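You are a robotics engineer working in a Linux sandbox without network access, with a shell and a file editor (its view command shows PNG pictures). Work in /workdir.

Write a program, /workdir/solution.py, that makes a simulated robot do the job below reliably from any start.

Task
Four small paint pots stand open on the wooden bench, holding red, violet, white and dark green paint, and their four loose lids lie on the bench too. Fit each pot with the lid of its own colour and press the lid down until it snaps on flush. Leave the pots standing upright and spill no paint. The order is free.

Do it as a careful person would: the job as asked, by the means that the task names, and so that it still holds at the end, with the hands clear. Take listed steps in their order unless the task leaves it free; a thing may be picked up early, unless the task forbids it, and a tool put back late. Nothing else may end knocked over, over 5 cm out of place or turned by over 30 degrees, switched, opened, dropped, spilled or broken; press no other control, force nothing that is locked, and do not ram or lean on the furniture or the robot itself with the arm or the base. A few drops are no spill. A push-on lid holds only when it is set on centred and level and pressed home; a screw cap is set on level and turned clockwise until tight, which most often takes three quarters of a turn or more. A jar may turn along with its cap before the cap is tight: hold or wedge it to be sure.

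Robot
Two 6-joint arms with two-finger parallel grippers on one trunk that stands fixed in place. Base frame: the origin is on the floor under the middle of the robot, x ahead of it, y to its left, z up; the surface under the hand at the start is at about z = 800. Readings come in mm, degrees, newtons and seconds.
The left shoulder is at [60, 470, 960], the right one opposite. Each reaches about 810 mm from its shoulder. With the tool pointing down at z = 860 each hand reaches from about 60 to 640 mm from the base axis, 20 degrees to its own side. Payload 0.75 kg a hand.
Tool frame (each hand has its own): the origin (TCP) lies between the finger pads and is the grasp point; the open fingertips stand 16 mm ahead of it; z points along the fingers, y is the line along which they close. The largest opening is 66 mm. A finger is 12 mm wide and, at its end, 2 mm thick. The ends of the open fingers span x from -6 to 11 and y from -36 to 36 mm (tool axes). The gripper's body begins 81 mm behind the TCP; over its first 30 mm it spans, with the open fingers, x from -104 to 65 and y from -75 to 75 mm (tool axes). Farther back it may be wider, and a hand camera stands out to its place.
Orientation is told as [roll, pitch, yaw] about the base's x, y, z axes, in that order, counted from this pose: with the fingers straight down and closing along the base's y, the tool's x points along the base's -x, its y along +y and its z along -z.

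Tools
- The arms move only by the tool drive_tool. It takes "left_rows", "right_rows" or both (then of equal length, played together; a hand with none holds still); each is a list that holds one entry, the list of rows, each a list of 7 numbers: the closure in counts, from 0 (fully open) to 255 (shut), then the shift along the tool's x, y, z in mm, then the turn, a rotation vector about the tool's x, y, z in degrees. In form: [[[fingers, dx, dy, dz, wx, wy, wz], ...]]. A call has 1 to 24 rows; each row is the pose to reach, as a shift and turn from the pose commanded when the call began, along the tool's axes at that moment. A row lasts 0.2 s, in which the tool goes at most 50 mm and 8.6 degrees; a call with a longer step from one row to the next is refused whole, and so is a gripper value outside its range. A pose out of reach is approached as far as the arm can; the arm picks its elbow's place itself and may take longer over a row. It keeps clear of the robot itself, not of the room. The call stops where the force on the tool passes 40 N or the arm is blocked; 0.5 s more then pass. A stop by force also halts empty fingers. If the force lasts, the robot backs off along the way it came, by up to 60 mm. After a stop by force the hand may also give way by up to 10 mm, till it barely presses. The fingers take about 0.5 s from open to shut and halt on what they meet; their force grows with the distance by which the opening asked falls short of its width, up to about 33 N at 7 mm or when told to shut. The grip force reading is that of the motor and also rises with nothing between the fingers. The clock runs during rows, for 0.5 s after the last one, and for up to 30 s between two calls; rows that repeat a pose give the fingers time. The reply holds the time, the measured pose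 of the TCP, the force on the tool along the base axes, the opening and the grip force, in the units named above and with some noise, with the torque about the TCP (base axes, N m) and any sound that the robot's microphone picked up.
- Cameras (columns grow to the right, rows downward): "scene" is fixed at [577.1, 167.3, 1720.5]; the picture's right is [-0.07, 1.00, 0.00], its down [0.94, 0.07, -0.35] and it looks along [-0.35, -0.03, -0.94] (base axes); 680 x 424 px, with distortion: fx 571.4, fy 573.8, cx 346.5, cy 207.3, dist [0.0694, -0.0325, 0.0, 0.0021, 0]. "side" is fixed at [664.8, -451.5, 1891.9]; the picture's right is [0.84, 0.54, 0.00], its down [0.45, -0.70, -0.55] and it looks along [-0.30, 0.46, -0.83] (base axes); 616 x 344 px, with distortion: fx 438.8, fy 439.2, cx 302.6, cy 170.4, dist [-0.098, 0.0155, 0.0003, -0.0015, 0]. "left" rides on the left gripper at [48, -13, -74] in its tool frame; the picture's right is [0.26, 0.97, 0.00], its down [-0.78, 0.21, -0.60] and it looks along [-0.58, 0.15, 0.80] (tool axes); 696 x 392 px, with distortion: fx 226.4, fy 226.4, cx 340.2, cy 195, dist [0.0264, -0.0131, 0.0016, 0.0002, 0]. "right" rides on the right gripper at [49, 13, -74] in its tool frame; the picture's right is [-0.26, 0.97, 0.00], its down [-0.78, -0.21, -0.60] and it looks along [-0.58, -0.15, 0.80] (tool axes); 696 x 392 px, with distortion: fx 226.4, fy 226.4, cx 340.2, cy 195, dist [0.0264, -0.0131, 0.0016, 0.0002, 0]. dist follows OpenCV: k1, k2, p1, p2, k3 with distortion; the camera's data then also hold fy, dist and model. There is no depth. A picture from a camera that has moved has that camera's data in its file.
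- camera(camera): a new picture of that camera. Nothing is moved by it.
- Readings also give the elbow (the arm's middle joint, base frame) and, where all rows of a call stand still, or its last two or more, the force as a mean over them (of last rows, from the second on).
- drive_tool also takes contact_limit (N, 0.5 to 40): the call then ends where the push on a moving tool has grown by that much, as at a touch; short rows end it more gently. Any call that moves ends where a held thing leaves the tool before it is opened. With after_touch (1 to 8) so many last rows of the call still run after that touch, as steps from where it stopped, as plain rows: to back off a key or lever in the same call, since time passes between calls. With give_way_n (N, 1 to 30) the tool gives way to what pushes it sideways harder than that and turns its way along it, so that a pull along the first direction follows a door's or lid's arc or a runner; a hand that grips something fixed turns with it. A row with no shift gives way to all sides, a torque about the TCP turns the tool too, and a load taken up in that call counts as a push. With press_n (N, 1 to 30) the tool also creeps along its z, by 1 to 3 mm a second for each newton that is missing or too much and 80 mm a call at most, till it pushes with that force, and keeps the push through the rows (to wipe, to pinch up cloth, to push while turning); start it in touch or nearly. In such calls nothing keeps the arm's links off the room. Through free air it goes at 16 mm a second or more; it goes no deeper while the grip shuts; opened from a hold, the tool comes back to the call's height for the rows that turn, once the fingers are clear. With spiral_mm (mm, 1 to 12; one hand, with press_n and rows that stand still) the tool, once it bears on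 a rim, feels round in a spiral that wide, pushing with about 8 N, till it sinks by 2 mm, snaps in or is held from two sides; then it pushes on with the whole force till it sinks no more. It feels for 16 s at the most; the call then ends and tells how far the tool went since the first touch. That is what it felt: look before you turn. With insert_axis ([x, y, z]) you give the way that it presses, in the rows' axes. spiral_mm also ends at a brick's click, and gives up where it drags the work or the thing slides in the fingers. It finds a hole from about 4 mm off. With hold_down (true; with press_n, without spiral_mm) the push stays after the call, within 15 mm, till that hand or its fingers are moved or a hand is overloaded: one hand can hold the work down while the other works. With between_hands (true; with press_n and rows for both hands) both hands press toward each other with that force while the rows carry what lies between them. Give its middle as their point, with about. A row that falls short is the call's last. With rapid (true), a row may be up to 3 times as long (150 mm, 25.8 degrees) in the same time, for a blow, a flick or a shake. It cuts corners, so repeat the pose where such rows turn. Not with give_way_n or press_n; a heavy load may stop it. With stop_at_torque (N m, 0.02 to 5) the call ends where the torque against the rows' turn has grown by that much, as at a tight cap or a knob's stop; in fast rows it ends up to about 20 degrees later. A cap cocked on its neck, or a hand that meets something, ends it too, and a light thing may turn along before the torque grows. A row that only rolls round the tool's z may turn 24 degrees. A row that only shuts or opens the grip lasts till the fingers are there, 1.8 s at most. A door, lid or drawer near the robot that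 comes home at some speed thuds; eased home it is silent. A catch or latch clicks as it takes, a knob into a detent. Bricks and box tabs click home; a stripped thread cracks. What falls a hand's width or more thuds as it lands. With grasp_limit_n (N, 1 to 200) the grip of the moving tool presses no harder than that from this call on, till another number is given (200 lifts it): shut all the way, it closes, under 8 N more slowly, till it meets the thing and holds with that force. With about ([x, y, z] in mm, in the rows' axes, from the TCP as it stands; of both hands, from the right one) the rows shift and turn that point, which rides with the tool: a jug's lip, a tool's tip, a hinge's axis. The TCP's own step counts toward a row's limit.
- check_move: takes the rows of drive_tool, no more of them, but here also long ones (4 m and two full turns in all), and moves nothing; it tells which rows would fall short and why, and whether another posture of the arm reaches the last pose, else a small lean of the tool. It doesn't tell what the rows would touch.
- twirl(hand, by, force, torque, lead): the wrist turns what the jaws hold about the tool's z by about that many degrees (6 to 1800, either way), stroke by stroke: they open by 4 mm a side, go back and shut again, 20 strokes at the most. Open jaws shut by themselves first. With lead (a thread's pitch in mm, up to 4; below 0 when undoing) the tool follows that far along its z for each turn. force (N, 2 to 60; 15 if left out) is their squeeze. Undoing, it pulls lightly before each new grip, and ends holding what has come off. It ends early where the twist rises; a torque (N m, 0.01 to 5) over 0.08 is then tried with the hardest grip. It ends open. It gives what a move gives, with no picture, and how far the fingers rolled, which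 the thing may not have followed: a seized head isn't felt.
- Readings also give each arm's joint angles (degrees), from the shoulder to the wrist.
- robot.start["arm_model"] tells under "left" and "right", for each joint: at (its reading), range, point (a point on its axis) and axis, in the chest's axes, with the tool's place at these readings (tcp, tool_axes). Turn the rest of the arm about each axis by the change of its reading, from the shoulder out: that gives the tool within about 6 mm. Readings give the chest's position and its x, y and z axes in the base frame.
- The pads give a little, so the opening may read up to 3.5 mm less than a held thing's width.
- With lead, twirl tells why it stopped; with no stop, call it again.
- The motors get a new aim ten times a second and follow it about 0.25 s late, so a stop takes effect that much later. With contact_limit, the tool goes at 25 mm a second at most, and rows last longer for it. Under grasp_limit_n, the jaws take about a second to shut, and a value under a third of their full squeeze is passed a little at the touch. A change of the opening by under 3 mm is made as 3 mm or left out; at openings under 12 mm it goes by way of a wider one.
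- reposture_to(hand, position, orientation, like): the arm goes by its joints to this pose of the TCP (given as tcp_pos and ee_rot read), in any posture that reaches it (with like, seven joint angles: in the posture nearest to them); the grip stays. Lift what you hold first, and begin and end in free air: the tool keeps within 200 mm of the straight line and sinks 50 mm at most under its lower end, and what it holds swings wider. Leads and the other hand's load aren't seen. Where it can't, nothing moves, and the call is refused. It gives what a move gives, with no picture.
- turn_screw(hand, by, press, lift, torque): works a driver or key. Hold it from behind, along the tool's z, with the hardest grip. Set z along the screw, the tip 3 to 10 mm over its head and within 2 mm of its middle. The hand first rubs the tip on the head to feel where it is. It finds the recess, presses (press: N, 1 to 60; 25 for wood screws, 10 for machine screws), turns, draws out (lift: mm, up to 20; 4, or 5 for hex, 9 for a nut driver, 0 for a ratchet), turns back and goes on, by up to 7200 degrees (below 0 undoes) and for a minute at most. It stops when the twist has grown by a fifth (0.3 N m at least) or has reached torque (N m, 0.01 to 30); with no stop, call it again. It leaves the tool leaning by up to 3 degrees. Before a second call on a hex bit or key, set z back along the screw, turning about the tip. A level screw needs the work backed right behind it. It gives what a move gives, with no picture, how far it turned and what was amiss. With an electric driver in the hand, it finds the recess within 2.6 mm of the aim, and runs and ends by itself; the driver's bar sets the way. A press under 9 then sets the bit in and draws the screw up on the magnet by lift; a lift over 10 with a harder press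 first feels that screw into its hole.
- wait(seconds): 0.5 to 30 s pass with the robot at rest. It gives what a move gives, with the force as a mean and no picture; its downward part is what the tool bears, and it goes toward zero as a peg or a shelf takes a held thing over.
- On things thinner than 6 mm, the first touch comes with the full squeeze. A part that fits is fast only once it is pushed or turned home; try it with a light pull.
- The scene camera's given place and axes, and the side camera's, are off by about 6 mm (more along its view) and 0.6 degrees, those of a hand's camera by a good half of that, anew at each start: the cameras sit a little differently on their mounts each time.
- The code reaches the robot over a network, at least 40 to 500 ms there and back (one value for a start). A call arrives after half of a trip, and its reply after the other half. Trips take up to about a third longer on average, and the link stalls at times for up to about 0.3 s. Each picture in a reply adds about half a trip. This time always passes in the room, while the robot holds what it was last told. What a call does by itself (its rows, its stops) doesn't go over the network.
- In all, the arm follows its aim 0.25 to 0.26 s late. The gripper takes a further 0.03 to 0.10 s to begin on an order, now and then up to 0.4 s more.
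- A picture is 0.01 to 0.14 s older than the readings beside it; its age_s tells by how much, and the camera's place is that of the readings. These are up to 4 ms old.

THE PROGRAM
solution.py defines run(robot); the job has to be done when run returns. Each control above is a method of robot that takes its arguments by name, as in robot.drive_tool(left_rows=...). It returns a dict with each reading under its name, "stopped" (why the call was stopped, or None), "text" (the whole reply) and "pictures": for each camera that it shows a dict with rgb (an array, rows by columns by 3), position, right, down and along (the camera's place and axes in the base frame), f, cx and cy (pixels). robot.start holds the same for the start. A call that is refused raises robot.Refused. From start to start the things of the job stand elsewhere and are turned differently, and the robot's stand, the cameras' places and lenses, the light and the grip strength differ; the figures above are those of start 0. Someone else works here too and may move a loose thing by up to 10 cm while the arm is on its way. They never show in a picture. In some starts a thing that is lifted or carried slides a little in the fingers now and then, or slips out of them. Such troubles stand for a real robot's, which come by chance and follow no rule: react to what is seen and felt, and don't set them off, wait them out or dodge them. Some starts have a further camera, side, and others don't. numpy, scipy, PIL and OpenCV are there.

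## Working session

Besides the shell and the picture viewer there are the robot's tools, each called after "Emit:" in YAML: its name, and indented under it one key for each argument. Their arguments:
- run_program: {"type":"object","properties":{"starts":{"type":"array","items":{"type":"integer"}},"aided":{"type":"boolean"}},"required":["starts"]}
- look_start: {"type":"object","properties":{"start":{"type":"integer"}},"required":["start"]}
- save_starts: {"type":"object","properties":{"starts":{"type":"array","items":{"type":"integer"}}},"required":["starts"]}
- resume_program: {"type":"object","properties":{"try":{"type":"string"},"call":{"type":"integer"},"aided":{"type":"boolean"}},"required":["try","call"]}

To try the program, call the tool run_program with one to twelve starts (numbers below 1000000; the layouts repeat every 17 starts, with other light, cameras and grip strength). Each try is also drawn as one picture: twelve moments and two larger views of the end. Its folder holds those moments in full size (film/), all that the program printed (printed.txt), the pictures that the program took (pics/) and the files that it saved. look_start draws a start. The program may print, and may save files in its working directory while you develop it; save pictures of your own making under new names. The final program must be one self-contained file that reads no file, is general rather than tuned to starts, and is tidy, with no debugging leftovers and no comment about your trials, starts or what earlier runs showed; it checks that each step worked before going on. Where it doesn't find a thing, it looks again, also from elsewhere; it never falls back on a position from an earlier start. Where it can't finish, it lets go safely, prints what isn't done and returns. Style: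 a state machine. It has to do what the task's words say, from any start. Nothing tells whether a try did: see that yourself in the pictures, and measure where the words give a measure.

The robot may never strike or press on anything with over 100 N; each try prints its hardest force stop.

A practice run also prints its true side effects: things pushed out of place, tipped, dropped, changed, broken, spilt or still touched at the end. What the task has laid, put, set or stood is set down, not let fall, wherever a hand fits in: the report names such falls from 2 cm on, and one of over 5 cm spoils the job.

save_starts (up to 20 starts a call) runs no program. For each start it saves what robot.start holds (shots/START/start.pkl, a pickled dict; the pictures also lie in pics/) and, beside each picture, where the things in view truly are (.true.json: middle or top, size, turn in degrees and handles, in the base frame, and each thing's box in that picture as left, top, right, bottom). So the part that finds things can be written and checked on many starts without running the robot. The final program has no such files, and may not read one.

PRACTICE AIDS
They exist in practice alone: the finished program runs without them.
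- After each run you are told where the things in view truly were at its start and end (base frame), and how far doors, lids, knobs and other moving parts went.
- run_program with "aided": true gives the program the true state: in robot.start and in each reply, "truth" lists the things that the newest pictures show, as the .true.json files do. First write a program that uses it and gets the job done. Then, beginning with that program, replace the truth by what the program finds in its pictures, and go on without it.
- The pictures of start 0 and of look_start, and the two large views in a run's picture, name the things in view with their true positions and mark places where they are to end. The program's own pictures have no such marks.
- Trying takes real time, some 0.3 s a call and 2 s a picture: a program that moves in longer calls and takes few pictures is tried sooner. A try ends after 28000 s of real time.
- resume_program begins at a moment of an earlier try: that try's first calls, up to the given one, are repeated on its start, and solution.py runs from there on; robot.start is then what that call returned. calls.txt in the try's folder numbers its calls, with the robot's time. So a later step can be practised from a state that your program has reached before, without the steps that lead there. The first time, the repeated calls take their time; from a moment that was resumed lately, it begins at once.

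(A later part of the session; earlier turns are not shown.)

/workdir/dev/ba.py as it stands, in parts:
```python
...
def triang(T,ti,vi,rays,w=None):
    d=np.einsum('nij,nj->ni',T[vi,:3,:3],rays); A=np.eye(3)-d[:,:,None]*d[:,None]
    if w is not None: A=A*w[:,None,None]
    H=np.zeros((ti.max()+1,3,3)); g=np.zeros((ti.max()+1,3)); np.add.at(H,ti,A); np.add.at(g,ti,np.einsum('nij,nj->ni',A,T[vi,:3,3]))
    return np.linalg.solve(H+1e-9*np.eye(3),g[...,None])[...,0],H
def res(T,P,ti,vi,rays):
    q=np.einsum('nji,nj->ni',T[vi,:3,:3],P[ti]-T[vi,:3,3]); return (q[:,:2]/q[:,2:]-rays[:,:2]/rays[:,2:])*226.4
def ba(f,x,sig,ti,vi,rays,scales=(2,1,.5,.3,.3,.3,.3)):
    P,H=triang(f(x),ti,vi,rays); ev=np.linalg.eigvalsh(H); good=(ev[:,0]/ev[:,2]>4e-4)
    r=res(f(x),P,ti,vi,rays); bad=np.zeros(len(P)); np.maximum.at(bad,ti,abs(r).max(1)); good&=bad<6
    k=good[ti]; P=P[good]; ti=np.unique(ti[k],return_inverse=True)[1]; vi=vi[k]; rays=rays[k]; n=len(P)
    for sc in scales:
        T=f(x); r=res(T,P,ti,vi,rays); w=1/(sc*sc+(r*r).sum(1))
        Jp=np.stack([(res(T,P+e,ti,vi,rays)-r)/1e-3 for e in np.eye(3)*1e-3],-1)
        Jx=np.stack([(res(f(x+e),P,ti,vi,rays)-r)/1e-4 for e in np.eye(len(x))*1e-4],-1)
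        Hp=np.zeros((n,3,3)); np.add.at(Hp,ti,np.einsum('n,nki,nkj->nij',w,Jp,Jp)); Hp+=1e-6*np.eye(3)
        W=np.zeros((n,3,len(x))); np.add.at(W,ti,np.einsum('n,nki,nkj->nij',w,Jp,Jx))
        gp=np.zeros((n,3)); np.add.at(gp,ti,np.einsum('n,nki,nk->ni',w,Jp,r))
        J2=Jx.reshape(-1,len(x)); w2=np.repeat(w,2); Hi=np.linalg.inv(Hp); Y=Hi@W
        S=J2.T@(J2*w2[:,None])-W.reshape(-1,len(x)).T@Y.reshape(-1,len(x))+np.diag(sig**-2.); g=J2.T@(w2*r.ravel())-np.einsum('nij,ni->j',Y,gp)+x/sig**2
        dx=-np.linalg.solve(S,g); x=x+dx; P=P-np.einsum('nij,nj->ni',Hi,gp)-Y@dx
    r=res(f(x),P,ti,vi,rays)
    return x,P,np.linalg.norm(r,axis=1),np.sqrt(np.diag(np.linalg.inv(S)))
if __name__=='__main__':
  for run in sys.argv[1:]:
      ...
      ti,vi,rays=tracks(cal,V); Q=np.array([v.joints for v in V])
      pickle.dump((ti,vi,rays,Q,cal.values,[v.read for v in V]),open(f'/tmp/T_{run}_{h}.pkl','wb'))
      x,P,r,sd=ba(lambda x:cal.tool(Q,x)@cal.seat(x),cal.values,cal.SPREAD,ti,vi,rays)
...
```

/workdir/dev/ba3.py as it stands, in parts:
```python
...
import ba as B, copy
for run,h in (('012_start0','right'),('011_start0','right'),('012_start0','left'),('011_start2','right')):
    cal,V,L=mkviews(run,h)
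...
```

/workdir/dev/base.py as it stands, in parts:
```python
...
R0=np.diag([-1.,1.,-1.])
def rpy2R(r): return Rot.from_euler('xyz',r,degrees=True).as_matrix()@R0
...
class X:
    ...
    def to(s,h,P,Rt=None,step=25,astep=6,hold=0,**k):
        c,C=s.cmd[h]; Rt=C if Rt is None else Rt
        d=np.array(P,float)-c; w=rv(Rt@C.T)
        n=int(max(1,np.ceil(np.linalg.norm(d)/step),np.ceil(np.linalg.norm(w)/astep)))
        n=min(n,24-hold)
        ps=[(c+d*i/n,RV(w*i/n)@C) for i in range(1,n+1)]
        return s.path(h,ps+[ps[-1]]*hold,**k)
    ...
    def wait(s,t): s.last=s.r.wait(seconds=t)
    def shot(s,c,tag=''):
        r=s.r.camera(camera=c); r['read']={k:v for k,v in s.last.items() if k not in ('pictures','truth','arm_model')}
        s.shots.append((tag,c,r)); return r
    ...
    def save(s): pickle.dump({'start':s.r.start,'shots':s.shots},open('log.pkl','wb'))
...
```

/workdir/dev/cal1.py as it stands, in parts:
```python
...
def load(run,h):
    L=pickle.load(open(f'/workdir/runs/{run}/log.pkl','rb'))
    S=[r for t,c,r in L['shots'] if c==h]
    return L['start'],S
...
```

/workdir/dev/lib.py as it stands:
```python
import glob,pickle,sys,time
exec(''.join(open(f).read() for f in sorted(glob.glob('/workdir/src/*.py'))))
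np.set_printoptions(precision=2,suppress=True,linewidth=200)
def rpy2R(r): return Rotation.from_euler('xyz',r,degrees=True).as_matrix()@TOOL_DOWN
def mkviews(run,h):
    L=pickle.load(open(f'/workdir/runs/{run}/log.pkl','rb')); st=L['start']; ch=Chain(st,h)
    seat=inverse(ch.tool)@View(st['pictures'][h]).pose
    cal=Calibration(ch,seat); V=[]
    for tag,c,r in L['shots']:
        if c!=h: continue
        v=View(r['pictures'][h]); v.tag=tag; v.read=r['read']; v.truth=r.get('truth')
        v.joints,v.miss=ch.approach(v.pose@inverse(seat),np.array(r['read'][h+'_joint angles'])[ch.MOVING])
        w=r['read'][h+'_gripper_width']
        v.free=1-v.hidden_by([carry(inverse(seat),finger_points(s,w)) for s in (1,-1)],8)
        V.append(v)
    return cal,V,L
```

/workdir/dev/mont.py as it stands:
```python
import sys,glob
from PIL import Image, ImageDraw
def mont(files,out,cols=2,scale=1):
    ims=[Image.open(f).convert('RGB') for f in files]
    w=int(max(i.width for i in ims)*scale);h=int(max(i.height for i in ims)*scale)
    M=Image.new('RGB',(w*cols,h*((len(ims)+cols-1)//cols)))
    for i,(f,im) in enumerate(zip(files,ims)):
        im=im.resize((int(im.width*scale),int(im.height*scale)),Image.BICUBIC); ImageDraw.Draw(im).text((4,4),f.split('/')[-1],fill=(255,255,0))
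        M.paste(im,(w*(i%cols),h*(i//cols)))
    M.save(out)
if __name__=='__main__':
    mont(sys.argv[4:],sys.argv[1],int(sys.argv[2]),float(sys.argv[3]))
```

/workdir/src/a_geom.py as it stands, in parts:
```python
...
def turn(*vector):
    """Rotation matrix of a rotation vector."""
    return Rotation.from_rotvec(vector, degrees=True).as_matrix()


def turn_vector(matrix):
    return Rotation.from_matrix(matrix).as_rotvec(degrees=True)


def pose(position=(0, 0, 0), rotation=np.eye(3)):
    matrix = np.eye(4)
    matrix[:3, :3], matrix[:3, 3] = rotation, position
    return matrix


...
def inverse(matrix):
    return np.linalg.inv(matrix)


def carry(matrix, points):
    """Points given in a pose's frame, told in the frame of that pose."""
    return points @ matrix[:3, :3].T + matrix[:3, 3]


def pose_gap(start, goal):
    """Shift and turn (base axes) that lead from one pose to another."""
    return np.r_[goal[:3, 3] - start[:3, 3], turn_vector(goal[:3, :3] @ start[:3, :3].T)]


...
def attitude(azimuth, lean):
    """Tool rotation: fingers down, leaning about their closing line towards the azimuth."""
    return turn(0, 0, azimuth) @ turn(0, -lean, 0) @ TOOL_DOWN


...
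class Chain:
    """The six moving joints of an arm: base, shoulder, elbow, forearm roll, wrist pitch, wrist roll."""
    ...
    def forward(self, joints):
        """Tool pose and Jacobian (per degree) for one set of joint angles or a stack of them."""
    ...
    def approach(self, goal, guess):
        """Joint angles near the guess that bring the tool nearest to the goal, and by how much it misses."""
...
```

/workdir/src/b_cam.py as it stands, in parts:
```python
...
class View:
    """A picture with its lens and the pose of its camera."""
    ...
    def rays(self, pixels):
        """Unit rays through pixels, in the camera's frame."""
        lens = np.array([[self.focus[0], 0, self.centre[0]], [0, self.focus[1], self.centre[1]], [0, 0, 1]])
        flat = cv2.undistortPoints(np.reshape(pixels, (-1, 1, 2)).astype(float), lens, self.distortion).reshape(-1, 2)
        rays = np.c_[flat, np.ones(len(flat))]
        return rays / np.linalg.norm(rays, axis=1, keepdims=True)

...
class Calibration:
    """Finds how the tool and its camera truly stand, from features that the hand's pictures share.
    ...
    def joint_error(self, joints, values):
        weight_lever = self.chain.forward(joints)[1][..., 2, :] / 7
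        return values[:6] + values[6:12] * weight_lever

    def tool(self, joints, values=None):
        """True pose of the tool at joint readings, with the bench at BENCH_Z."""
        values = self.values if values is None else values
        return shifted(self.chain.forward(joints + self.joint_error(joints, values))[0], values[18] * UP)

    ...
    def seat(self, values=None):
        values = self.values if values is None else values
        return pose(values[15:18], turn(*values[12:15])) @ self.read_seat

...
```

```bash
cd /workdir; cat > dev/t3.py <<'EOF'
from lib import *
h='right'; cal,V,L=mkviews('013_start0',h)
x=np.array([0,.5,.3,0,2,-1,0,.1,.2,.1,-.15,0,0,-.22,0,-4.4,-2,3,0]); cal.values=x
for v in V: v.pose=cal.tool(v.joints)@cal.seat()
g=lambda v:cv2.GaussianBlur(cv2.cvtColor(v.rgb,cv2.COLOR_RGB2GRAY),(0,0),.8)
v0=V[1]; p0=cv2.goodFeaturesToTrack(g(v0),400,.01,6,mask=cv2.erode(v0.free,np.ones((31,31),np.uint8)))
r0=v0.rays(p0)@v0.pose[:3,:3].T; P=v0.pose[:3,3]+r0*((803-v0.pose[2,3])/r0[:,2])[:,None]; near=(r0[:,2]<-.6)&(P[:,0]<540)
for v,(t,c,r) in zip(V,L['shots']):
    p,st,_=cv2.calcOpticalFlowPyrLK(g(v0),g(v),p0,None,winSize=(15,15),maxLevel=3)
    rr=v.rays(p)@v.pose[:3,:3].T; P2=v.pose[:3,3]+rr*((803-v.pose[2,3])/rr[:,2])[:,None]
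    print(v.tag.ljust(20),r['pictures'][h]['age_s'],'dq',v.joints-v0.joints,'since reply',v.joints-np.array(v.read[h+'_joint angles'])[cal.chain.MOVING],'err mm',np.median((P2-P)[near],0)[:2])
EOF
cd dev; python3 t3.py
```

```text
(-40, -40, 0) now    0.042 dq [-0.02 -0.05  0.1   0.01 -0.03  0.  ] since reply [-0.01  0.02 -0.08  0.02 -0.01  0.01] err mm [-0.02  0.03]
(-40, -40, 0) later  0.023 dq [0. 0. 0. 0. 0. 0.] since reply [ 0.01  0.07 -0.09  0.01  0.02  0.01] err mm [0. 0.]
(40, 40, 0) now      0.037 dq [ 0.2   2.57 -0.77 -0.    0.41  0.22] since reply [ 0.01  0.03 -0.06  0.    0.03  0.02] err mm [0.12 0.29]
(40, 40, 0) later    0.028 dq [ 0.21  2.49 -0.71 -0.01  0.39  0.22] since reply [ 0.02  0.05 -0.1  -0.    0.01  0.03] err mm [0.11 0.4 ]
(0, 0, 40) now       0.047 dq [ 0.2   1.94 -0.77 -0.03  0.5   0.22] since reply [ 0.01  0.01  0.04 -0.02  0.02  0.03] err mm [-0.05  0.13]
(0, 0, 40) later     0.028 dq [ 0.19  1.88 -0.7  -0.03  0.47  0.22] since reply [ 0.    0.05  0.01 -0.03 -0.01  0.03] err mm [-0.06  0.2 ]
(0, 0, -30) now      0.024 dq [ 0.2   1.81  0.38 -0.04 -0.36  0.21] since reply [ 0.01 -0.02 -0.    0.07 -0.04  0.02] err mm [0.12 0.1 ]
(0, 0, -30) later    0.025 dq [ 0.22  1.75  0.32 -0.05 -0.37  0.22] since reply [ 0.03  0.02  0.03  0.06 -0.05  0.02] err mm [-0.06  0.28]
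(40, -40, 0) now     0.036 dq [ 0.07  1.69 -0.85 -0.04  0.42  0.04] since reply [-0.02  0.06 -0.03  0.06 -0.07  0.05] err mm [0.04 0.31]
(40, -40, 0) later   0.024 dq [ 0.09  1.66 -0.76 -0.05  0.38  0.04] since reply [ 0.    0.02 -0.05  0.06 -0.    0.05] err mm [0.01 0.38]
(-40, 40, 0) now     0.028 dq [ 0.31  1.59 -0.47 -0.15  0.24  0.3 ] since reply [ 0.02  0.06  0.04  0.06 -0.04  0.01] err mm [-0.08  0.11]
(-40, 40, 0) later   0.022 dq [ 0.28  1.55 -0.46 -0.14  0.24  0.3 ] since reply [-0.01  0.02 -0.05  0.06 -0.04  0.01] err mm [-0.08  0.19]
(-40, -40, 0) now    0.042 dq [ 0.07  0.12  0.1  -0.13 -0.2   0.06] since reply [-0.02 -0.02  0.01 -0.03 -0.08 -0.03] err mm [-0.16  0.22]
(-40, -40, 0) later  0.044 dq [ 0.09  0.17 -0.01 -0.13 -0.16  0.06] since reply [-0.    0.04 -0.   -0.03 -0.04 -0.04] err mm [-0.13  0.26]
(40, 40, 0) now      0.023 dq [ 0.32  2.54 -0.6  -0.13  0.27  0.28] since reply [ 0.03  0.    0.11 -0.03 -0.11 -0.01] err mm [ 0.31 -0.06]
(40, 40, 0) later    0.034 dq [ 0.28  2.43 -0.51 -0.13  0.24  0.28] since reply [-0.01 -0.    0.01 -0.03 -0.05 -0.01] err mm [0.05 0.09]
(0, 0, 40) now       0.052 dq [ 0.27  1.79 -0.68 -0.13  0.33  0.29] since reply [-0.03  0.06 -0.07 -0.02  0.05 -0.  ] err mm [0.22 0.16]
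(0, 0, 40) later     0.03 dq [ 0.26  1.73 -0.51 -0.13  0.26  0.29] since reply [-0.03 -0.01  0.   -0.02 -0.02 -0.  ] err mm [0.1  0.14]
(0, 0, -30) now      0.034 dq [ 0.25  1.68 -0.03 -0.11 -0.    0.25] since reply [-0.04  0.05 -0.02 -0.01  0.01 -0.04] err mm [0.16 0.18]
(0, 0, -30) later    0.035 dq [ 0.24  1.6  -0.13 -0.13  0.05  0.28] since reply [ 0.05 -0.04 -0.02 -0.03 -0.03 -0.01] err mm [ 0.09 -0.12]
(40, -40, 0) now     0.045 dq [-0.    1.56 -0.72 -0.05  0.21 -0.02] since reply [ 0.   -0.07  0.09  0.05 -0.07 -0.01] err mm [-0.14  0.12]
(40, -40, 0) later   0.043 dq [ 0.03  1.53 -0.62 -0.06  0.18 -0.  ] since reply [ 0.04 -0.01  0.09  0.05 -0.1   0.  ] err mm [-0.01  0.33]
(-40, 40, 0) now     0.039 dq [ 0.42  1.53 -0.9  -0.13  0.35  0.4 ] since reply [ 0.03 -0.    0.01  0.07 -0.03  0.01] err mm [-0.11  0.2 ]
(-40, 40, 0) later   0.03 dq [ 0.44  1.48 -0.96 -0.15  0.38  0.45] since reply [ 0.04 -0.06  0.05  0.06 -0.    0.05] err mm [-0.4   0.04]
```

```bash
cd /workdir; cat > dev/ba4.py <<'EOF'
from ba import *
def ba2(f,x,sig,ti,vi,rays0,scales=(2,1,.5,.3,.3,.3,.3,.3,.3)):
    T,g=f(x); P,H=triang(T,ti,vi,rays0); ev=np.linalg.eigvalsh(H); good=(ev[:,0]/ev[:,2]>4e-4)
    r=res(T,P,ti,vi,rays0); bad=np.zeros(len(P)); np.maximum.at(bad,ti,abs(r).max(1)); good&=bad<6
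    k=good[ti]; P=P[good]; ti=np.unique(ti[k],return_inverse=True)[1]; vi=vi[k]; rays=rays0[k]/rays0[k][:,2:]; n=len(P)
    def R(x,P):
        T,g=f(x); return res(T,P,ti,vi,g(rays))
    for sc in scales:
        r=R(x,P); w=1/(sc*sc+(r*r).sum(1))
        Jp=np.stack([(R(x,P+e)-r)/1e-3 for e in np.eye(3)*1e-3],-1)
        Jx=np.stack([(R(x+e,P)-r)/1e-4 for e in np.eye(len(x))*1e-4],-1)
        Hp=np.zeros((n,3,3)); np.add.at(Hp,ti,np.einsum('n,nki,nkj->nij',w,Jp,Jp)); Hp+=1e-6*np.eye(3)
        W=np.zeros((n,3,len(x))); np.add.at(W,ti,np.einsum('n,nki,nkj->nij',w,Jp,Jx))
        gp=np.zeros((n,3)); np.add.at(gp,ti,np.einsum('n,nki,nk->ni',w,Jp,r))
        J2=Jx.reshape(-1,len(x)); w2=np.repeat(w,2); Hi=np.linalg.inv(Hp); Y=Hi@W
        S=J2.T@(J2*w2[:,None])-W.reshape(-1,len(x)).T@Y.reshape(-1,len(x))+np.diag(sig**-2.); g=J2.T@(w2*r.ravel())-np.einsum('nij,ni->j',Y,gp)+x/sig**2
        dx=-np.linalg.solve(S,g); x=x+dx; P=P-np.einsum('nij,nj->ni',Hi,gp)-Y@dx
    return x,P,R(x,P),vi,rays
if __name__=='__main__':
  for run,h in (('012_start0','right'),('011_start0','right'),('012_start0','left')):
    cal,V,L=mkviews(run,h)
    ti,vi,rays,Q,x0,RD=pickle.load(open(f'/tmp/T_{run}_{h}.pkl','rb'))
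    def lens(z):
        def g(r):
            r2=(r[:,:2]**2).sum(1,keepdims=True); return np.c_[r[:,:2]*(1+z[:2]/100+z[2]/100*r2)+z[3:5]/226+np.c_[r[:,1]*z[5]/100,0*r2],r[:,2]]
        return g
    print(run,h,V[0].focus,V[0].centre,V[0].distortion)
    base=lambda y,e=0:cal.chain.forward(Q+cal.joint_error(Q,y[:19])+e)[0]@cal.seat(y[:19])
    I=lambda r:r
    for name,n,f in (('none',1,lambda y:(base(y),I)),('lens',6,lambda y:(base(y),lens(y[19:]))),('free',Q.size,lambda y:(base(y,y[19:].reshape(-1,6)*.05),I))):
        y,P,r,vv,rr=ba2(f,np.r_[x0,np.zeros(n)],np.r_[cal.SPREAD,np.ones(n)*3],ti,vi,rays); e=np.linalg.norm(r,axis=1)
        print(name.ljust(6),np.percentile(e,[25,50,75]).round(3),np.log1p((e/.3)**2).mean().round(4),y[:25]); print('    per view',np.array([np.median(e[vv==k]) for k in range(len(Q))]))
EOF
cd dev; python3 ba4.py; python3 mont.py /tmp/m1.png 3 0.66 $(ls ../runs/012_start0/pics/*_right.png | head -13|tail -12)
```

```text
012_start0 right [226.4 226.4] [340.2 195. ] [ 0.03 -0.01  0.    0.    0.  ]
none   [0.12 0.24 0.54] 1.1245 [-0.    0.55  0.3   0.01  2.01 -1.01  0.    0.11  0.18  0.1  -0.14 -0.   -0.   -0.22 -0.02 -4.37 -2.04  3.14  0.    0.  ]
    per view [0.22 5.13 0.43 0.32 0.19 0.31 0.21 0.2  0.21 0.14 0.13 0.18 0.21 0.25 0.3  0.21 0.17 0.24 0.3  0.21 0.28 0.19]
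lens   [0.12 0.24 0.54] 1.1205 [-0.    0.55  0.28  0.    2.02 -0.99  0.    0.1   0.16  0.17 -0.05 -0.    0.01 -0.22 -0.02 -4.27 -2.32  2.87  0.   -0.14 -0.03  0.04  0.29 -0.02 -0.01]
    per view [0.22 5.19 0.37 0.3  0.19 0.32 0.21 0.2  0.21 0.14 0.13 0.18 0.19 0.24 0.31 0.21 0.17 0.23 0.29 0.22 0.29 0.18]
free   [0.1  0.19 0.41] 0.774 [-0.    0.19 -2.1  -0.24  2.77 -1.05  0.    0.27 -0.47  1.42  0.31 -0.   -0.13  0.04 -0.02 -5.11 -3.12  2.66  0.    1.1   5.39 -6.42 -0.9   0.74  0.29]
    per view [0.19 0.35 0.26 0.21 0.18 0.22 0.17 0.19 0.14 0.14 0.13 0.17 0.14 0.26 0.25 0.2  0.16 0.17 0.19 0.18 0.23 0.2 ]
011_start0 right [226.4 226.4] [340.2 195. ] [ 0.03 -0.01  0.    0.    0.  ]
none   [0.14 0.27 0.54] 0.985 [ 0.    1.54 -0.19 -0.06  2.08 -0.91  0.    0.44  0.17  0.25 -0.09  0.   -0.04 -0.26 -0.02 -4.33 -2.05  2.19  0.    0.  ]
    per view [0.22 0.25 0.88 0.2  0.24 0.3  0.2  0.24 0.22 0.29 0.31 0.21 0.27 0.25 0.21 0.32 0.35 0.21]
lens   [0.13 0.27 0.53] 0.9692 [ 0.    1.19 -0.22 -0.07  2.11 -0.9   0.    0.45  0.09  0.23 -0.06  0.   -0.07 -0.21 -0.02 -4.19 -2.68  3.77  0.    0.3   0.23  0.15  0.41  0.77  0.01]
    per view [0.2  0.23 0.82 0.21 0.27 0.3  0.19 0.23 0.23 0.3  0.34 0.21 0.29 0.25 0.21 0.33 0.37 0.2 ]
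free   [0.09 0.18 0.37] 0.7169 [ 0.    0.6  -0.93 -0.02  1.95 -0.92  0.    0.12 -0.07  0.19  0.27 -0.   -0.03  0.02 -0.02 -4.61 -3.95  1.29  0.   -0.93  1.02  1.04 -0.83 -1.77 -0.82]
    per view [0.17 0.19 0.17 0.17 0.19 0.17 0.16 0.2  0.18 0.17 0.18 0.17 0.17 0.17 0.19 0.18 0.16 0.2 ]
012_start0 left [226.4 226.4] [340.2 195. ] [ 0.03 -0.01  0.    0.    0.  ]
none   [0.12 0.24 0.55] 0.988 [-0.    0.14  0.21  1.32 -0.24 -3.95  0.   -0.05  0.04  0.24  0.42 -0.   -0.18  0.01  0.07 -0.48  1.83  0.91  0.    0.  ]
    per view [0.35 0.25 0.31 0.28 0.23 0.3  0.21 0.35 0.19 0.19 0.18 0.21 0.23 0.21 0.18 0.22 0.2  0.21 0.2  0.35 0.21 0.28]
lens   [0.12 0.23 0.54] 0.9772 [-0.    0.21  0.14  1.32 -0.34 -3.97  0.    0.   -0.09 -0.01  0.2  -0.   -0.16  0.18  0.07 -0.35  1.56  2.59  0.    0.06  0.05 -0.03  0.24  0.86  0.06]
    per view [0.36 0.25 0.28 0.28 0.23 0.3  0.21 0.34 0.18 0.18 0.18 0.21 0.23 0.2  0.16 0.23 0.16 0.2  0.19 0.33 0.22 0.23]
free   [0.09 0.19 0.48] 0.8899 [ 0.   -0.06  0.17  1.44 -0.16 -4.02  0.   -0.06  0.07  0.04  0.02 -0.   -0.22 -0.03  0.07 -0.4   1.38  1.53  0.    1.26  0.87 -1.07 -0.95 -0.05  1.37]
    per view [0.25 0.22 0.26 0.25 0.23 0.23 0.19 0.2  0.16 0.14 0.16 0.15 0.21 0.19 0.15 0.21 0.17 0.18 0.18 0.19 0.21 0.2 ]
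```

View /tmp/m1.png

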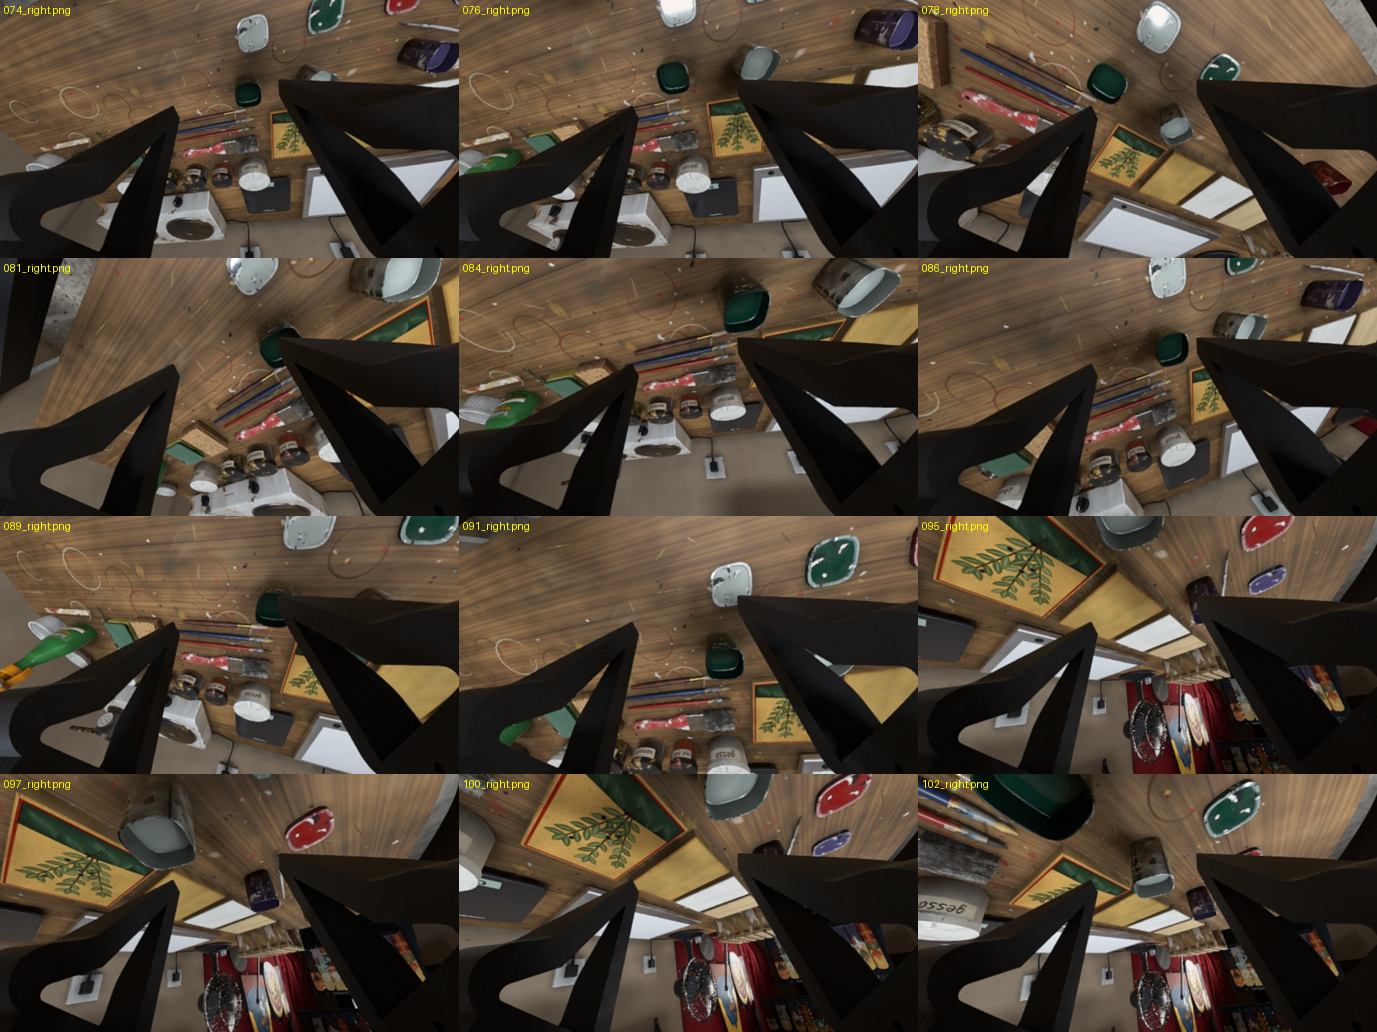

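```bash
cd /workdir; cat > dev/ba5.py <<'EOF'
from ba4 import *
for run,h,ks in (('012_start0','right',[1,2,3]),('011_start0','right',[1,2,15]),):
    cal,V,L=mkviews(run,h)
    ti,vi,rays,Q,x0,RD=pickle.load(open(f'/tmp/T_{run}_{h}.pkl','rb'))
    def f(y):
        T=cal.chain.forward(Q+cal.joint_error(Q,y[:19]))[0]@cal.seat(y[:19])
        for n,k in enumerate(ks):
            z=y[19+6*n:25+6*n]; T[k]=pose(T[k,:3,3]+z[:3],turn(*z[3:])@T[k,:3,:3])
        return T,lambda r:r
    y,P,r,vv,rr=ba2(f,np.r_[x0,np.zeros(18)],np.r_[cal.SPREAD,np.ones(18)*10],ti,vi,rays); e=np.linalg.norm(r,axis=1)
    print(np.percentile(e,[25,50,75]).round(3),np.log1p((e/.3)**2).mean().round(4),y[:19]); print(y[19:].reshape(-1,6)); print('    per view',np.array([np.median(e[vv==k]) for k in range(len(Q))]))
    for k in ks: print(Q[k],V[k].read[h+'_joint angles'],V[k].read[h+'_tcp_pos'],V[k].read[h+'_ee_rot'],V[k].read['text'][-300:].split('\n')[-1])
EOF
cd dev; python3 ba5.py
```

```text
[0.11 0.21 0.45] 0.8278 [ 0.    0.54  0.33  0.    1.97 -1.    0.    0.08  0.16 -0.   -0.17 -0.    0.01 -0.19 -0.02 -4.32 -2.    3.28  0.  ]
[[-4.4  -4.19 -3.79 -0.13  0.15 -0.02]
 [ 0.2   0.45 -0.16 -0.02  0.11 -0.07]
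 [-0.28  0.2  -0.28 -0.   -0.01 -0.02]]
    per view [0.2  0.21 0.24 0.22 0.19 0.31 0.2  0.18 0.2  0.16 0.12 0.18 0.22 0.27 0.31 0.2  0.18 0.23 0.32 0.22 0.26 0.18]
[ 45.98  51.44  13.97   0.29 114.6   45.95] [46.0, 51.5, 0.0, 14.1, 0.3, 114.7, 45.9] [437.6, -78.1, 1024.2] [0.0, 0.3, 0.1] chest axes: [[1.0, 0.0, 0.0], [0.0, 1.0, 0.0], [0.0, 0.0, 1.0]]
[48.17 38.84 45.21  0.2  97.56  3.32] [48.1, 38.7, 0.0, 45.5, 0.1, 97.4, 3.3] [411.6, -77.6, 987.6] [0.0, 1.6, 44.8] chest axes: [[1.0, 0.0, 0.0], [0.0, 1.0, 0.0], [0.0, 0.0, 1.0]]
[45.07 23.7  73.78  0.11 83.81 74.31] [45.1, 23.8, 0.0, 73.6, 0.1, 83.9, 74.3] [390.5, -137.9, 971.9] [-1.2, 0.4, -29.3] chest axes: [[1.0, 0.0, 0.0], [0.0, 1.0, 0.0], [0.0, 0.0, 1.0]]
[0.12 0.22 0.44] 0.8289 [ 0.    0.53  0.33 -0.05  1.97 -1.01  0.    0.1   0.2   0.22  0.17  0.   -0.   -0.24 -0.02 -4.35 -1.47  2.52  0.  ]
[[-0.18  0.2   0.2  -0.01  0.02  0.01]
 [-1.41 -1.26 -0.55 -0.01  0.02  0.02]
 [ 0.12 -0.13  0.16 -0.01 -0.01 -0.01]]
    per view [0.23 0.19 0.18 0.22 0.21 0.19 0.19 0.24 0.22 0.28 0.29 0.2  0.35 0.22 0.21 0.18 0.2  0.22]
[ 41.86  34.22  40.28   0.34 105.09  41.96] [41.9, 34.2, 0.0, 40.3, 0.3, 105.1, 42.0] [437.9, -129.9, 1055.2] [0.5, -0.2, 0.0] chest axes: [[1.0, 0.0, 0.0], [0.0, 1.0, 0.0], [0.0, 0.0, 1.0]]
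[ 46.18  47.84  25.2    0.34 106.54  46.25] [46.2, 47.9, 0.0, 25.1, 0.3, 106.6, 46.2] [440.6, -72.0, 1005.2] [0.5, -0.1, 0.0] chest axes: [[1.0, 0.0, 0.0], [0.0, 1.0, 0.0], [0.0, 0.0, 1.0]]
[44.96 26.67 76.24  0.19 77.25 44.89] [44.9, 26.7, 0.0, 76.2, 0.2, 77.3, 44.9] [399.3, -130.6, 935.0] [0.0, 0.2, 0.0] chest axes: [[1.0, 0.0, 0.0], [0.0, 1.0, 0.0], [0.0, 0.0, 1.0]]
```

```bash
cd /workdir; cat > dev/e11.py <<'EOF'
def run(robot):
    x=X(robot)
    try:
        for h,s in (('left',1),('right',-1)):
            p,R=x.pose(h); x.to(h,[p[0],p[1],max(p[2],1080)]); x.to(h,[300,s*400,1090],R0,hold=1)
        for h,s in (('left',1),('right',-1)):
            y0=190*s
            L=[(380,y0,1030,0,0,0),(420,y0,990,0,0,-45*s),(400,y0,980,0,0,30*s),
               (440,y0+40*s,970,0,-20,0),(420,y0+40*s,970,15,0,0),(420,y0,970,-15,0,10),(380,y0,950,0,10,0),(440,y0-60*s,950,0,-15,-30*s)]
            for l in L:
                x.to(h,l[:3],rpy2R(l[3:]),hold=2); x.shot(h,'cal')
            for e in (50,42,36,30,24,18,24,30,36,42):
                r=np.sqrt((606*np.cos(np.radians(e/2)))**2-200**2)
                x.to(h,[60+r*.707,s*(470-r*.707),960],R0,hold=2); x.wait(1); x.shot(h,'e')
            x.to(h,[300,s*400,1090],R0,hold=1)
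    finally: x.save()
EOF
cat dev/base.py dev/e11.py > solution.py
```

```text
(no output)
```

Emit:
run_program:
  starts: [0,2]
  aided: true

```text
start 0: the program ran to its end; ended at 132 s after 98 calls; force stops 0; side effects: none; picture: runs/014_start0/film.png
truly, at the start (base frame, mm): red paint pot middle [411.0, 381.0, 830.0], turned -138.0 degrees; violet paint pot middle [467.0, 197.0, 830.0], turned 81.0 degrees; white paint pot middle [472.0, 10.0, 830.0], turned 154.0 degrees; dark green paint pot middle [460.0, -117.0, 830.0], turned -94.0 degrees; white pot lid middle [370.0, -90.0, 804.0], turned -90.0 degrees; dark green pot lid middle [370.0, 30.0, 804.0], turned -90.0 degrees; red pot lid middle [370.0, 150.0, 804.0], turned -90.0 degrees; violet pot lid middle [370.0, 270.0, 804.0], turned -90.0 degrees; agate burnisher middle [518.0, -210.0, 806.0], turned 90.0 degrees; fine brush middle [436.0, 242.0, 803.0], turned -105.0 degrees; varnish brush middle [547.0, -223.0, 806.0], turned 90.0 degrees; bole brush middle [575.0, -220.0, 805.0], turned 90.0 degrees; finished olive panel middle [615.0, -15.0, 809.0], turned -92.0 degrees; flat gesso brush middle [625.0, -220.0, 808.0], turned 90.0 degrees; gilded panel middle [615.0, 125.0, 809.0], turned -89.0 degrees; gesso lid middle [725.0, -140.0, 858.0], turned -90.0 degrees
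truly, at the end (base frame, mm): red paint pot middle [411.0, 381.0, 830.0], turned -138.0 degrees; violet paint pot middle [467.0, 197.0, 830.0], turned 81.0 degrees; white paint pot middle [472.0, 10.0, 830.0], turned 154.0 degrees; dark green paint pot middle [460.0, -117.0, 830.0], turned -94.0 degrees; violet pot lid middle [370.0, 270.0, 804.0], turned -90.0 degrees; fine brush middle [436.0, 242.0, 803.0], turned -105.0 degrees; water mister trigger middle [575.0, -604.0, 980.0], turned to -0.0 degrees (shut 0.0, open 20.0); sanding block middle [570.0, -390.0, 815.0], turned 0.0 degrees; red pot lid middle [370.0, 150.0, 804.0], turned -90.0 degrees; sponge middle [570.0, -470.0, 816.0]; agate burnisher middle [518.0, -210.0, 806.0], turned 90.0 degrees; varnish brush middle [547.0, -223.0, 806.0], turned 90.0 degrees; water mister middle [575.0, -635.0, 912.0], turned -90.0 degrees; teaspoon middle [565.0, -535.0, 807.0], turned 0.0 degrees; bare lime panel middle [615.0, 405.0, 809.0], turned -88.0 degrees; white pot lid middle [370.0, -90.0, 804.0], turned -90.0 degrees
truly, parts that move: light box power button slides from 0 (shut) to 2 (open) mm: -0 at the start, -0 to -0 on the way, -0 at the end; water mister trigger turns from 0 (shut) to 20 (open) degrees: -0 at the start, -0 to -0 on the way, -0 at the end

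start 2: the program ran to its end; ended at 134 s after 98 calls; force stops 1, the hardest at 40 N; side effects: none; picture: runs/014_start2/film.png
truly, at the start (base frame, mm): red paint pot middle [466.0, 331.0, 830.0], turned 89.0 degrees; violet paint pot middle [453.0, 77.0, 830.0], turned -90.0 degrees; white paint pot middle [451.0, -81.0, 830.0], turned 18.0 degrees; dark green paint pot middle [423.0, -256.0, 830.0], turned -3.0 degrees; violet pot lid middle [370.0, 220.0, 804.0], turned -90.0 degrees; white pot lid middle [370.0, -140.0, 804.0], turned -90.0 degrees; red pot lid middle [370.0, 100.0, 804.0], turned -90.0 degrees; dark green pot lid middle [370.0, -20.0, 804.0], turned -90.0 degrees; fine brush middle [490.0, 34.0, 803.0], turned 85.0 degrees; agate burnisher middle [518.0, -260.0, 806.0], turned 90.0 degrees; gessoed panel middle [615.0, 215.0, 809.0], turned -91.0 degrees; varnish brush middle [547.0, -273.0, 806.0], turned 90.0 degrees; gilded panel middle [615.0, 75.0, 809.0], turned -89.0 degrees; bole brush middle [575.0, -270.0, 805.0], turned 90.0 degrees; bare lime panel middle [615.0, 355.0, 809.0], turned -88.0 degrees; finished olive panel middle [615.0, -65.0, 809.0], turned -92.0 degrees
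truly, at the end (base frame, mm): red paint pot middle [466.0, 331.0, 830.0], turned 89.0 degrees; violet paint pot middle [453.0, 77.0, 830.0], turned -90.0 degrees; white paint pot middle [451.0, -81.0, 830.0], turned 18.0 degrees; dark green paint pot middle [423.0, -256.0, 830.0], turned -3.0 degrees; violet pot lid middle [370.0, 220.0, 804.0], turned -90.0 degrees; agate burnisher middle [518.0, -260.0, 806.0], turned 90.0 degrees; sanding block middle [570.0, -440.0, 815.0], turned 0.0 degrees; water mister trigger middle [575.0, -654.0, 980.0], turned to -0.0 degrees (shut 0.0, open 20.0); white pot lid middle [370.0, -140.0, 804.0], turned -90.0 degrees; varnish brush middle [547.0, -273.0, 806.0], turned 90.0 degrees; sponge middle [570.0, -520.0, 816.0]; bole brush middle [575.0, -270.0, 805.0], turned 90.0 degrees; red pot lid middle [370.0, 100.0, 804.0], turned -90.0 degrees; bare lime panel middle [615.0, 355.0, 809.0], turned -88.0 degrees; drying rack middle [630.0, 570.0, 850.0], turned -90.0 degrees; teaspoon middle [565.0, -585.0, 807.0], turned 0.0 degrees
truly, parts that move: water mister trigger turns from 0 (shut) to 20 (open) degrees: -0 at the start, -0 to -0 on the way, -0 at the end; light box power button slides from 0 (shut) to 2 (open) mm: -0 at the start, -0 to -0 on the way, -0 at the end
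```

```bash
cd /workdir/dev; python3 ba.py 014_start0 014_start2 >/dev/null; cat > ba6.py <<'EOF'
from ba4 import *
for run,h in product(('014_start0','014_start2'),HANDS):
    cal,V,L=mkviews(run,h); ks=range(8,18)
    ti,vi,rays,Q,x0,RD=pickle.load(open(f'/tmp/T_{run}_{h}.pkl','rb'))
    def f(y):
        T=cal.chain.forward(Q+cal.joint_error(Q,y[:19]))[0]@cal.seat(y[:19])
        for n,k in enumerate(ks):
            z=y[19+6*n:25+6*n]; T[k]=pose(T[k,:3,3]+z[:3],turn(*z[3:]/20)@T[k,:3,:3])
        return T,lambda r:r
    y,P,r,vv,rr=ba2(f,np.r_[x0,np.zeros(60)],np.r_[cal.SPREAD,np.ones(60)*5],ti,vi,rays); e=np.linalg.norm(r,axis=1)
    print(run,h,np.percentile(e,[25,50,75]).round(3),y[:19]); print(np.c_[Q[8:,2],y[19:].reshape(-1,6)*[1,1,1,.05,.05,.05]])
EOF
python3 ba6.py
```

```text
014_start0 left [0.1  0.21 0.51] [-0.   -0.03  0.48  1.44 -0.15 -3.9   0.   -0.21  0.33  0.19  0.06  0.   -0.12 -0.08  0.07  0.13  2.23  0.81  0.  ]
[[60.83  0.12 -0.45  0.43 -0.01 -0.04  0.  ]
 [53.07  0.28 -0.32  0.45 -0.01 -0.06 -0.01]
 [46.4   0.16 -0.21  0.26 -0.04 -0.05 -0.  ]
 [40.57  0.25 -0.27  0.28 -0.02 -0.04  0.01]
 [34.06  0.15 -0.29  0.46 -0.02 -0.07 -0.  ]
 [28.09  0.47 -0.29  0.45 -0.03 -0.06  0.  ]
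 [34.54  0.21 -0.47  0.62 -0.02 -0.07 -0.01]
 [39.46  0.07 -0.2   0.32 -0.05 -0.07 -0.01]
 [46.08  0.16 -0.42  0.24 -0.02 -0.05 -0.  ]
 [52.24  0.14 -0.19  0.32 -0.01 -0.05 -0.01]]
014_start0 right [0.1  0.18 0.37] [ 0.    0.02  0.29  0.1   1.78 -0.95  0.   -0.22 -0.27  0.18  0.5   0.    0.09 -0.04 -0.02 -5.13 -1.89  3.45  0.  ]
[[60.9  -0.13  0.03  0.62  0.02 -0.06 -0.03]
 [52.55 -0.12 -0.06  0.5   0.02 -0.06 -0.04]
 [46.28 -0.16 -0.14  0.45  0.03 -0.05 -0.06]
 [40.2  -0.57 -0.3   0.71  0.03 -0.06 -0.06]
 [33.73 -0.82 -0.62  0.39  0.02 -0.05 -0.08]
 [26.61 -1.67 -1.26 -0.13  0.04 -0.06 -0.07]
 [33.2  -0.82 -0.6  -0.13  0.05 -0.05 -0.04]
 [40.09 -0.45 -0.26 -0.09  0.05 -0.07 -0.05]
 [45.78 -0.59 -0.19  0.01  0.04 -0.07 -0.04]
 [52.28 -0.31  0.01  0.01  0.03 -0.04 -0.02]]
014_start2 left [0.1  0.21 0.48] [-0.    0.32  0.23  1.91 -1.19 -0.89  0.   -0.06  0.27 -0.22  0.18 -0.   -0.07  0.21  0.02  2.   -4.56 -4.67  0.  ]
[[61.18  0.16  0.26  0.3  -0.06 -0.    0.  ]
 [53.29  0.11  0.35  0.06 -0.06  0.01  0.02]
 [46.49  0.07  0.47  0.16 -0.08  0.02  0.01]
 [39.91  0.06  0.42  0.33 -0.07  0.05  0.04]
 [33.03  0.07  0.55  0.21 -0.09  0.03  0.05]
 [27.2  -0.16  0.26  0.21 -0.06  0.01  0.05]
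 [33.29 -0.09  0.1   0.22 -0.09 -0.    0.05]
 [41.03  0.02  0.41  0.61 -0.08 -0.01  0.04]
 [46.95  0.03  0.24  0.33 -0.07 -0.05  0.02]
 [53.03 -0.03  0.32  0.32 -0.06 -0.04  0.02]]
014_start2 right [0.11 0.21 0.48] [-0.   -0.1   0.39 -0.36  0.06 -3.8   0.   -0.14  0.33  0.24 -0.2   0.    0.28  0.12 -0.07 -5.51 -3.3   4.28  0.  ]
[[62.03 -0.21 -0.17 -0.08  0.01 -0.03  0.01]
 [54.61 -0.3  -0.02  0.07  0.01 -0.03  0.02]
 [48.06 -0.34 -0.1   0.14  0.01 -0.05  0.  ]
 [41.97 -0.38 -0.09  0.15  0.01 -0.08  0.  ]
 [35.16 -0.54 -0.16  0.15  0.01 -0.06  0.  ]
 [30.12 -0.33  0.07  0.26  0.02 -0.07  0.01]
 [35.12 -0.57 -0.22  0.24  0.02 -0.07  0.02]
 [40.71 -0.59 -0.07  0.16  0.01 -0.06  0.04]
 [46.64 -0.43 -0.2   0.   -0.   -0.07 -0.  ]
 [52.74 -0.13 -0.    0.12  0.   -0.06 -0.  ]]
```

```bash
cd /workdir/dev; grep -n -i "stop" ../runs/014_start2/calls.txt | head; python3 - <<'EOF'
import json,glob,pickle
from lib import *
LAY={}
for d in glob.glob('/workdir/shots/*'):
    n=int(d.split('/')[-1]); T=LAY.setdefault(n%17,{})
    for f in glob.glob(d+'/**/*.true.json',recursive=True):
        j=json.load(open(f)); j=j if isinstance(j,list) else j.get('things',j)
        for t in j:
            if 'pot' in t['name'] or 'fine brush' in t['name']: T[t['name']]=(t['centre'],t['yaw'])
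pickle.dump(LAY,open('lay.pkl','wb'))
def elbow(P,az,lean,s):
    w=np.array(P)-200*attitude(az,lean)[:,2]-[60,470*s,960]; d=np.linalg.norm(w)
    return np.degrees(np.arccos(np.clip((d*d-306**2-300**2)/(2*306*300),-1,1)))
for k in sorted(LAY):
    T=LAY[k]; out=[]
    for c in COLOURS:
        if c+' paint pot' not in T or c+' pot lid' not in T: out.append('?'); continue
        (P,a),(Lp,b)=T[c+' paint pot'],T[c+' pot lid']; r=[]
        for s in (1,-1):
            for lean in range(0,60,5):
                e=min(max(elbow([*P[:2],875],a+90*i,lean,s) for i in range(4)),max(elbow([*Lp[:2],816],b+90*i,lean,s) for i in range(4)))
                if e>=45: break
            e35=min(max(elbow([*P[:2],875],a+90*i,35,s) for i in range(4)),max(elbow([*Lp[:2],816],b+90*i,35,s) for i in range(4)))
            r.append((lean,s,round(e35)))
        l,s,e=min(r); out.append(f"{'L' if s>0 else 'R'}{l:2d}"+(f'({e})' if l>30 else '    '))
    print(k,' '.join(out))
EOF
```

```text
0 L 0     L 0     R25     R15    
2 L 0     L 5     R 5     R 0    
3 L 0     L10     R 0     R 0    
4 L 0     L 0     R35(48) R 0    
5 L 0     L 5     R 5     R 0    
6 L 0     L 5     R25     R 0    
7 L 0     L 0     L45(38) R30    
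8 L 0     L 0     R 0     R 0    
9 L 0     L20     R 0     R 0    
10 L 0     L 0     R35(46) R15    
11 L 0     L 0     R20     R15    
12 L 0     L10     R25     R 0    
13 L 0     L 0     L45(38) R25    
14 L 0     L10     R10     R 0    
15 L 0     L 0     R15     R 0    
16 L 0     L 0     L30     R15    
```

```bash
cd /workdir; cat > src/d_arm.py <<'EOF'


# ---------------------------------------------------------------- moving an arm

class Setback(Exception):
    """A step did not go as it should; the arm is at rest."""


class Arm:
    """One arm, steered joint by joint.

    Friction keeps a joint still as long as its aim leads it by an amount within a band. To move, the aim
    leads by the band's edge; to stay, by its middle. The edges are learned from every move.
    """

    ROW_SHIFT, ROW_TURN, CALL_ROWS = 25.0, 7.0, 24

    def __init__(self, robot, hand):
        self.robot, self.hand = robot, hand
        self.side = 1 if hand == "left" else -1
        self.chain = Chain(robot.start, hand)
        self.calibration = Calibration(self.chain, inverse(self.chain.tool) @ View(robot.start["pictures"][hand]).pose)
        self.edges = np.array([[-0.2, -2.1, -1.2, -0.2, -0.35, -0.25], [0.2, -0.2, 0.0, 0.2, 0.4, 0.25]])
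        self.closure = 0
        self.snapped = False
        self.read(robot.start)
        self.aim = self.joints

    def read(self, reply):
        rotation = Rotation.from_euler("xyz", reply[self.hand + "_ee_rot"], degrees=True).as_matrix() @ TOOL_DOWN
        rough = np.array(reply[self.hand + "_joint angles"])[Chain.MOVING]
        self.joints = self.chain.approach(pose(reply[self.hand + "_tcp_pos"], rotation), rough)[0]
        self.opening = reply[self.hand + "_gripper_width"]
        self.force = np.array(reply[self.hand + "_contact_force"])
        self.snapped |= any("heard" in line and "snap" in line for line in reply["text"].splitlines())

    @property
    def tool(self):
        return self.calibration.tool(self.joints)

    def load(self, joints):
        """How a posture scales each joint's band: the shoulder's grows with the reach."""
        tool = self.chain.forward(joints)[0]
        scale = np.ones(6)
        scale[1] = np.linalg.norm((carry(tool, np.array([0, 0, -100.0])) - self.chain.points[1])[:2]) / 420
        return scale

    def lead(self, joints, way):
        """By how much the aims have to lead for a way of -1 (down), 0 (still) or 1 (up) in each joint."""
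        low, high = self.edges * self.load(joints)
        return (low + high) / 2 + (high - low) / 2 * way

    def send(self, aims):
        """Drive through joint aims, one a row. False if the robot stopped on the way."""
        for first in range(0, len(aims), self.CALL_ROWS):
            part = aims[first:first + self.CALL_ROWS]
            steps = inverse(self.chain.forward(self.aim)[0]) @ self.chain.forward(np.array(part))[0]
            rows = [[self.closure, *step[:3, 3].tolist(), *turn_vector(step[:3, :3]).tolist()] for step in steps]
            reply = self.robot.drive_tool(**{self.hand + "_rows": [rows]})
            self.read(reply)
            self.aim = self.joints if reply["stopped"] else part[-1]
            if reply["stopped"]:
                return False
        return True

    def rows_between(self, start, end, shift):
        """Joint angles from one posture to another, spaced to fit into rows."""
        tools = self.chain.forward(np.linspace(start, end, 9))[0]
        gaps = np.array([pose_gap(a, b) for a, b in zip(tools, tools[1:])])
        count = 8 * max(np.linalg.norm(gaps[:, :3], axis=1).max() / shift, np.linalg.norm(gaps[:, 3:], axis=1).max() / self.ROW_TURN)
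        return list(np.linspace(start, end, int(count) + 2)[1:])

    def follow(self, postures, shift=ROW_SHIFT):
        """Take the joints through postures and leave them at rest. False if the robot stopped on the way."""
        start = self.joints
        path = [start]
        for posture in postures:
            path += self.rows_between(path[-1], posture, shift)
        ways = [np.clip((b - a) / 0.02, -1, 1) for a, b in zip(path, path[1:])]
        aims = [self.aim]
        for joints, way in zip(path[1:], ways):
            aim = joints + self.lead(joints, way)
            gap = pose_gap(*self.chain.forward(np.array([aims[-1], aim]))[0])
            too_long = np.linalg.norm(gap[:3]) > 45 or np.linalg.norm(gap[3:]) > 8.3
            aims += self.rows_between(aims[-1], aim, self.ROW_SHIFT) if too_long else [aim]
        rest = path[-1] + self.lead(path[-1], 0)
        if not self.send(aims[1:] + [aims[-1]] * 2 + [rest]):
            return False
        # A joint that went steadily one way at the end shows that edge of its band.
        travel = path[-1] - path[max(len(path) - 4, 0)]
        shown = (aims[-1] - self.joints) / self.load(self.joints)
        for k in np.flatnonzero((np.abs(travel) > 0.5) & (ways[-1] * np.sign(travel) == 1)):
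            edge = int(travel[k] > 0)
            self.edges[edge, k] += np.clip(0.5 * (shown[k] - self.edges[edge, k]), -0.4, 0.4)
        return True

    def home(self):
        """Go to the waiting pose beside the work, where the commanded pose becomes exactly known."""
        position = [250.0, self.side * 420.0, 1060.0]
        self.aim = self.chain.approach(pose(position, TOOL_DOWN), [self.side * 15.0, -10, 100, 0, 90, self.side * 15.0])[0]
        self.read(self.robot.reposture_to(hand=self.hand, position=position, orientation=[0.0, 0.0, 0.0],
                                          like=np.insert(self.aim, 2, 0.0).tolist()))
EOF
python3 - <<'EOF'
import pickle
for n in (0,6):
    s=pickle.load(open(f'/workdir/shots/{n}/start.pkl','rb')); print(s['left_joint angles'],s['right_joint angles'],s['arm_model']['right']['axis'],s['arm_model']['right']['range'])
EOF
```

```text
[49.6, 3.3, 0.0, 78.8, 0.0, 98.4, 49.5] [54.1, 28.3, 0.0, 53.5, 0.0, 98.9, 54.1] [[0.0, 0.0, 1.0], [-0.8102, 0.5861, 0.0], [0.0, 0.0, 0.0], [-0.8102, 0.5861, 0.0], [0.5801, 0.802, 0.1427], [-0.8103, 0.5861, 0.0003], [-0.0077, -0.0101, -0.9999]] [[-175.0, 175.0], [-104.0, 70.0], [0.0, 0.0], [2.0, 178.0], [-175.0, 175.0], [-105.0, 126.0], [-175.0, 175.0]]
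[-46.5, 3.1, 0.0, 98.1, -0.2, 80.9, -46.5] [51.7, 15.6, 0.0, 78.6, 0.1, 86.5, 51.5] [[0.0, 0.0, 1.0], [-0.7843, 0.6204, 0.0], [0.0, 0.0, 0.0], [-0.7843, 0.6204, 0.0], [0.6187, 0.7822, -0.0729], [-0.7842, 0.6205, 0.0025], [-0.0089, -0.0073, -0.9999]] [[-175.0, 175.0], [-104.0, 70.0], [0.0, 0.0], [2.0, 178.0], [-175.0, 175.0], [-105.0, 126.0], [-175.0, 175.0]]
```

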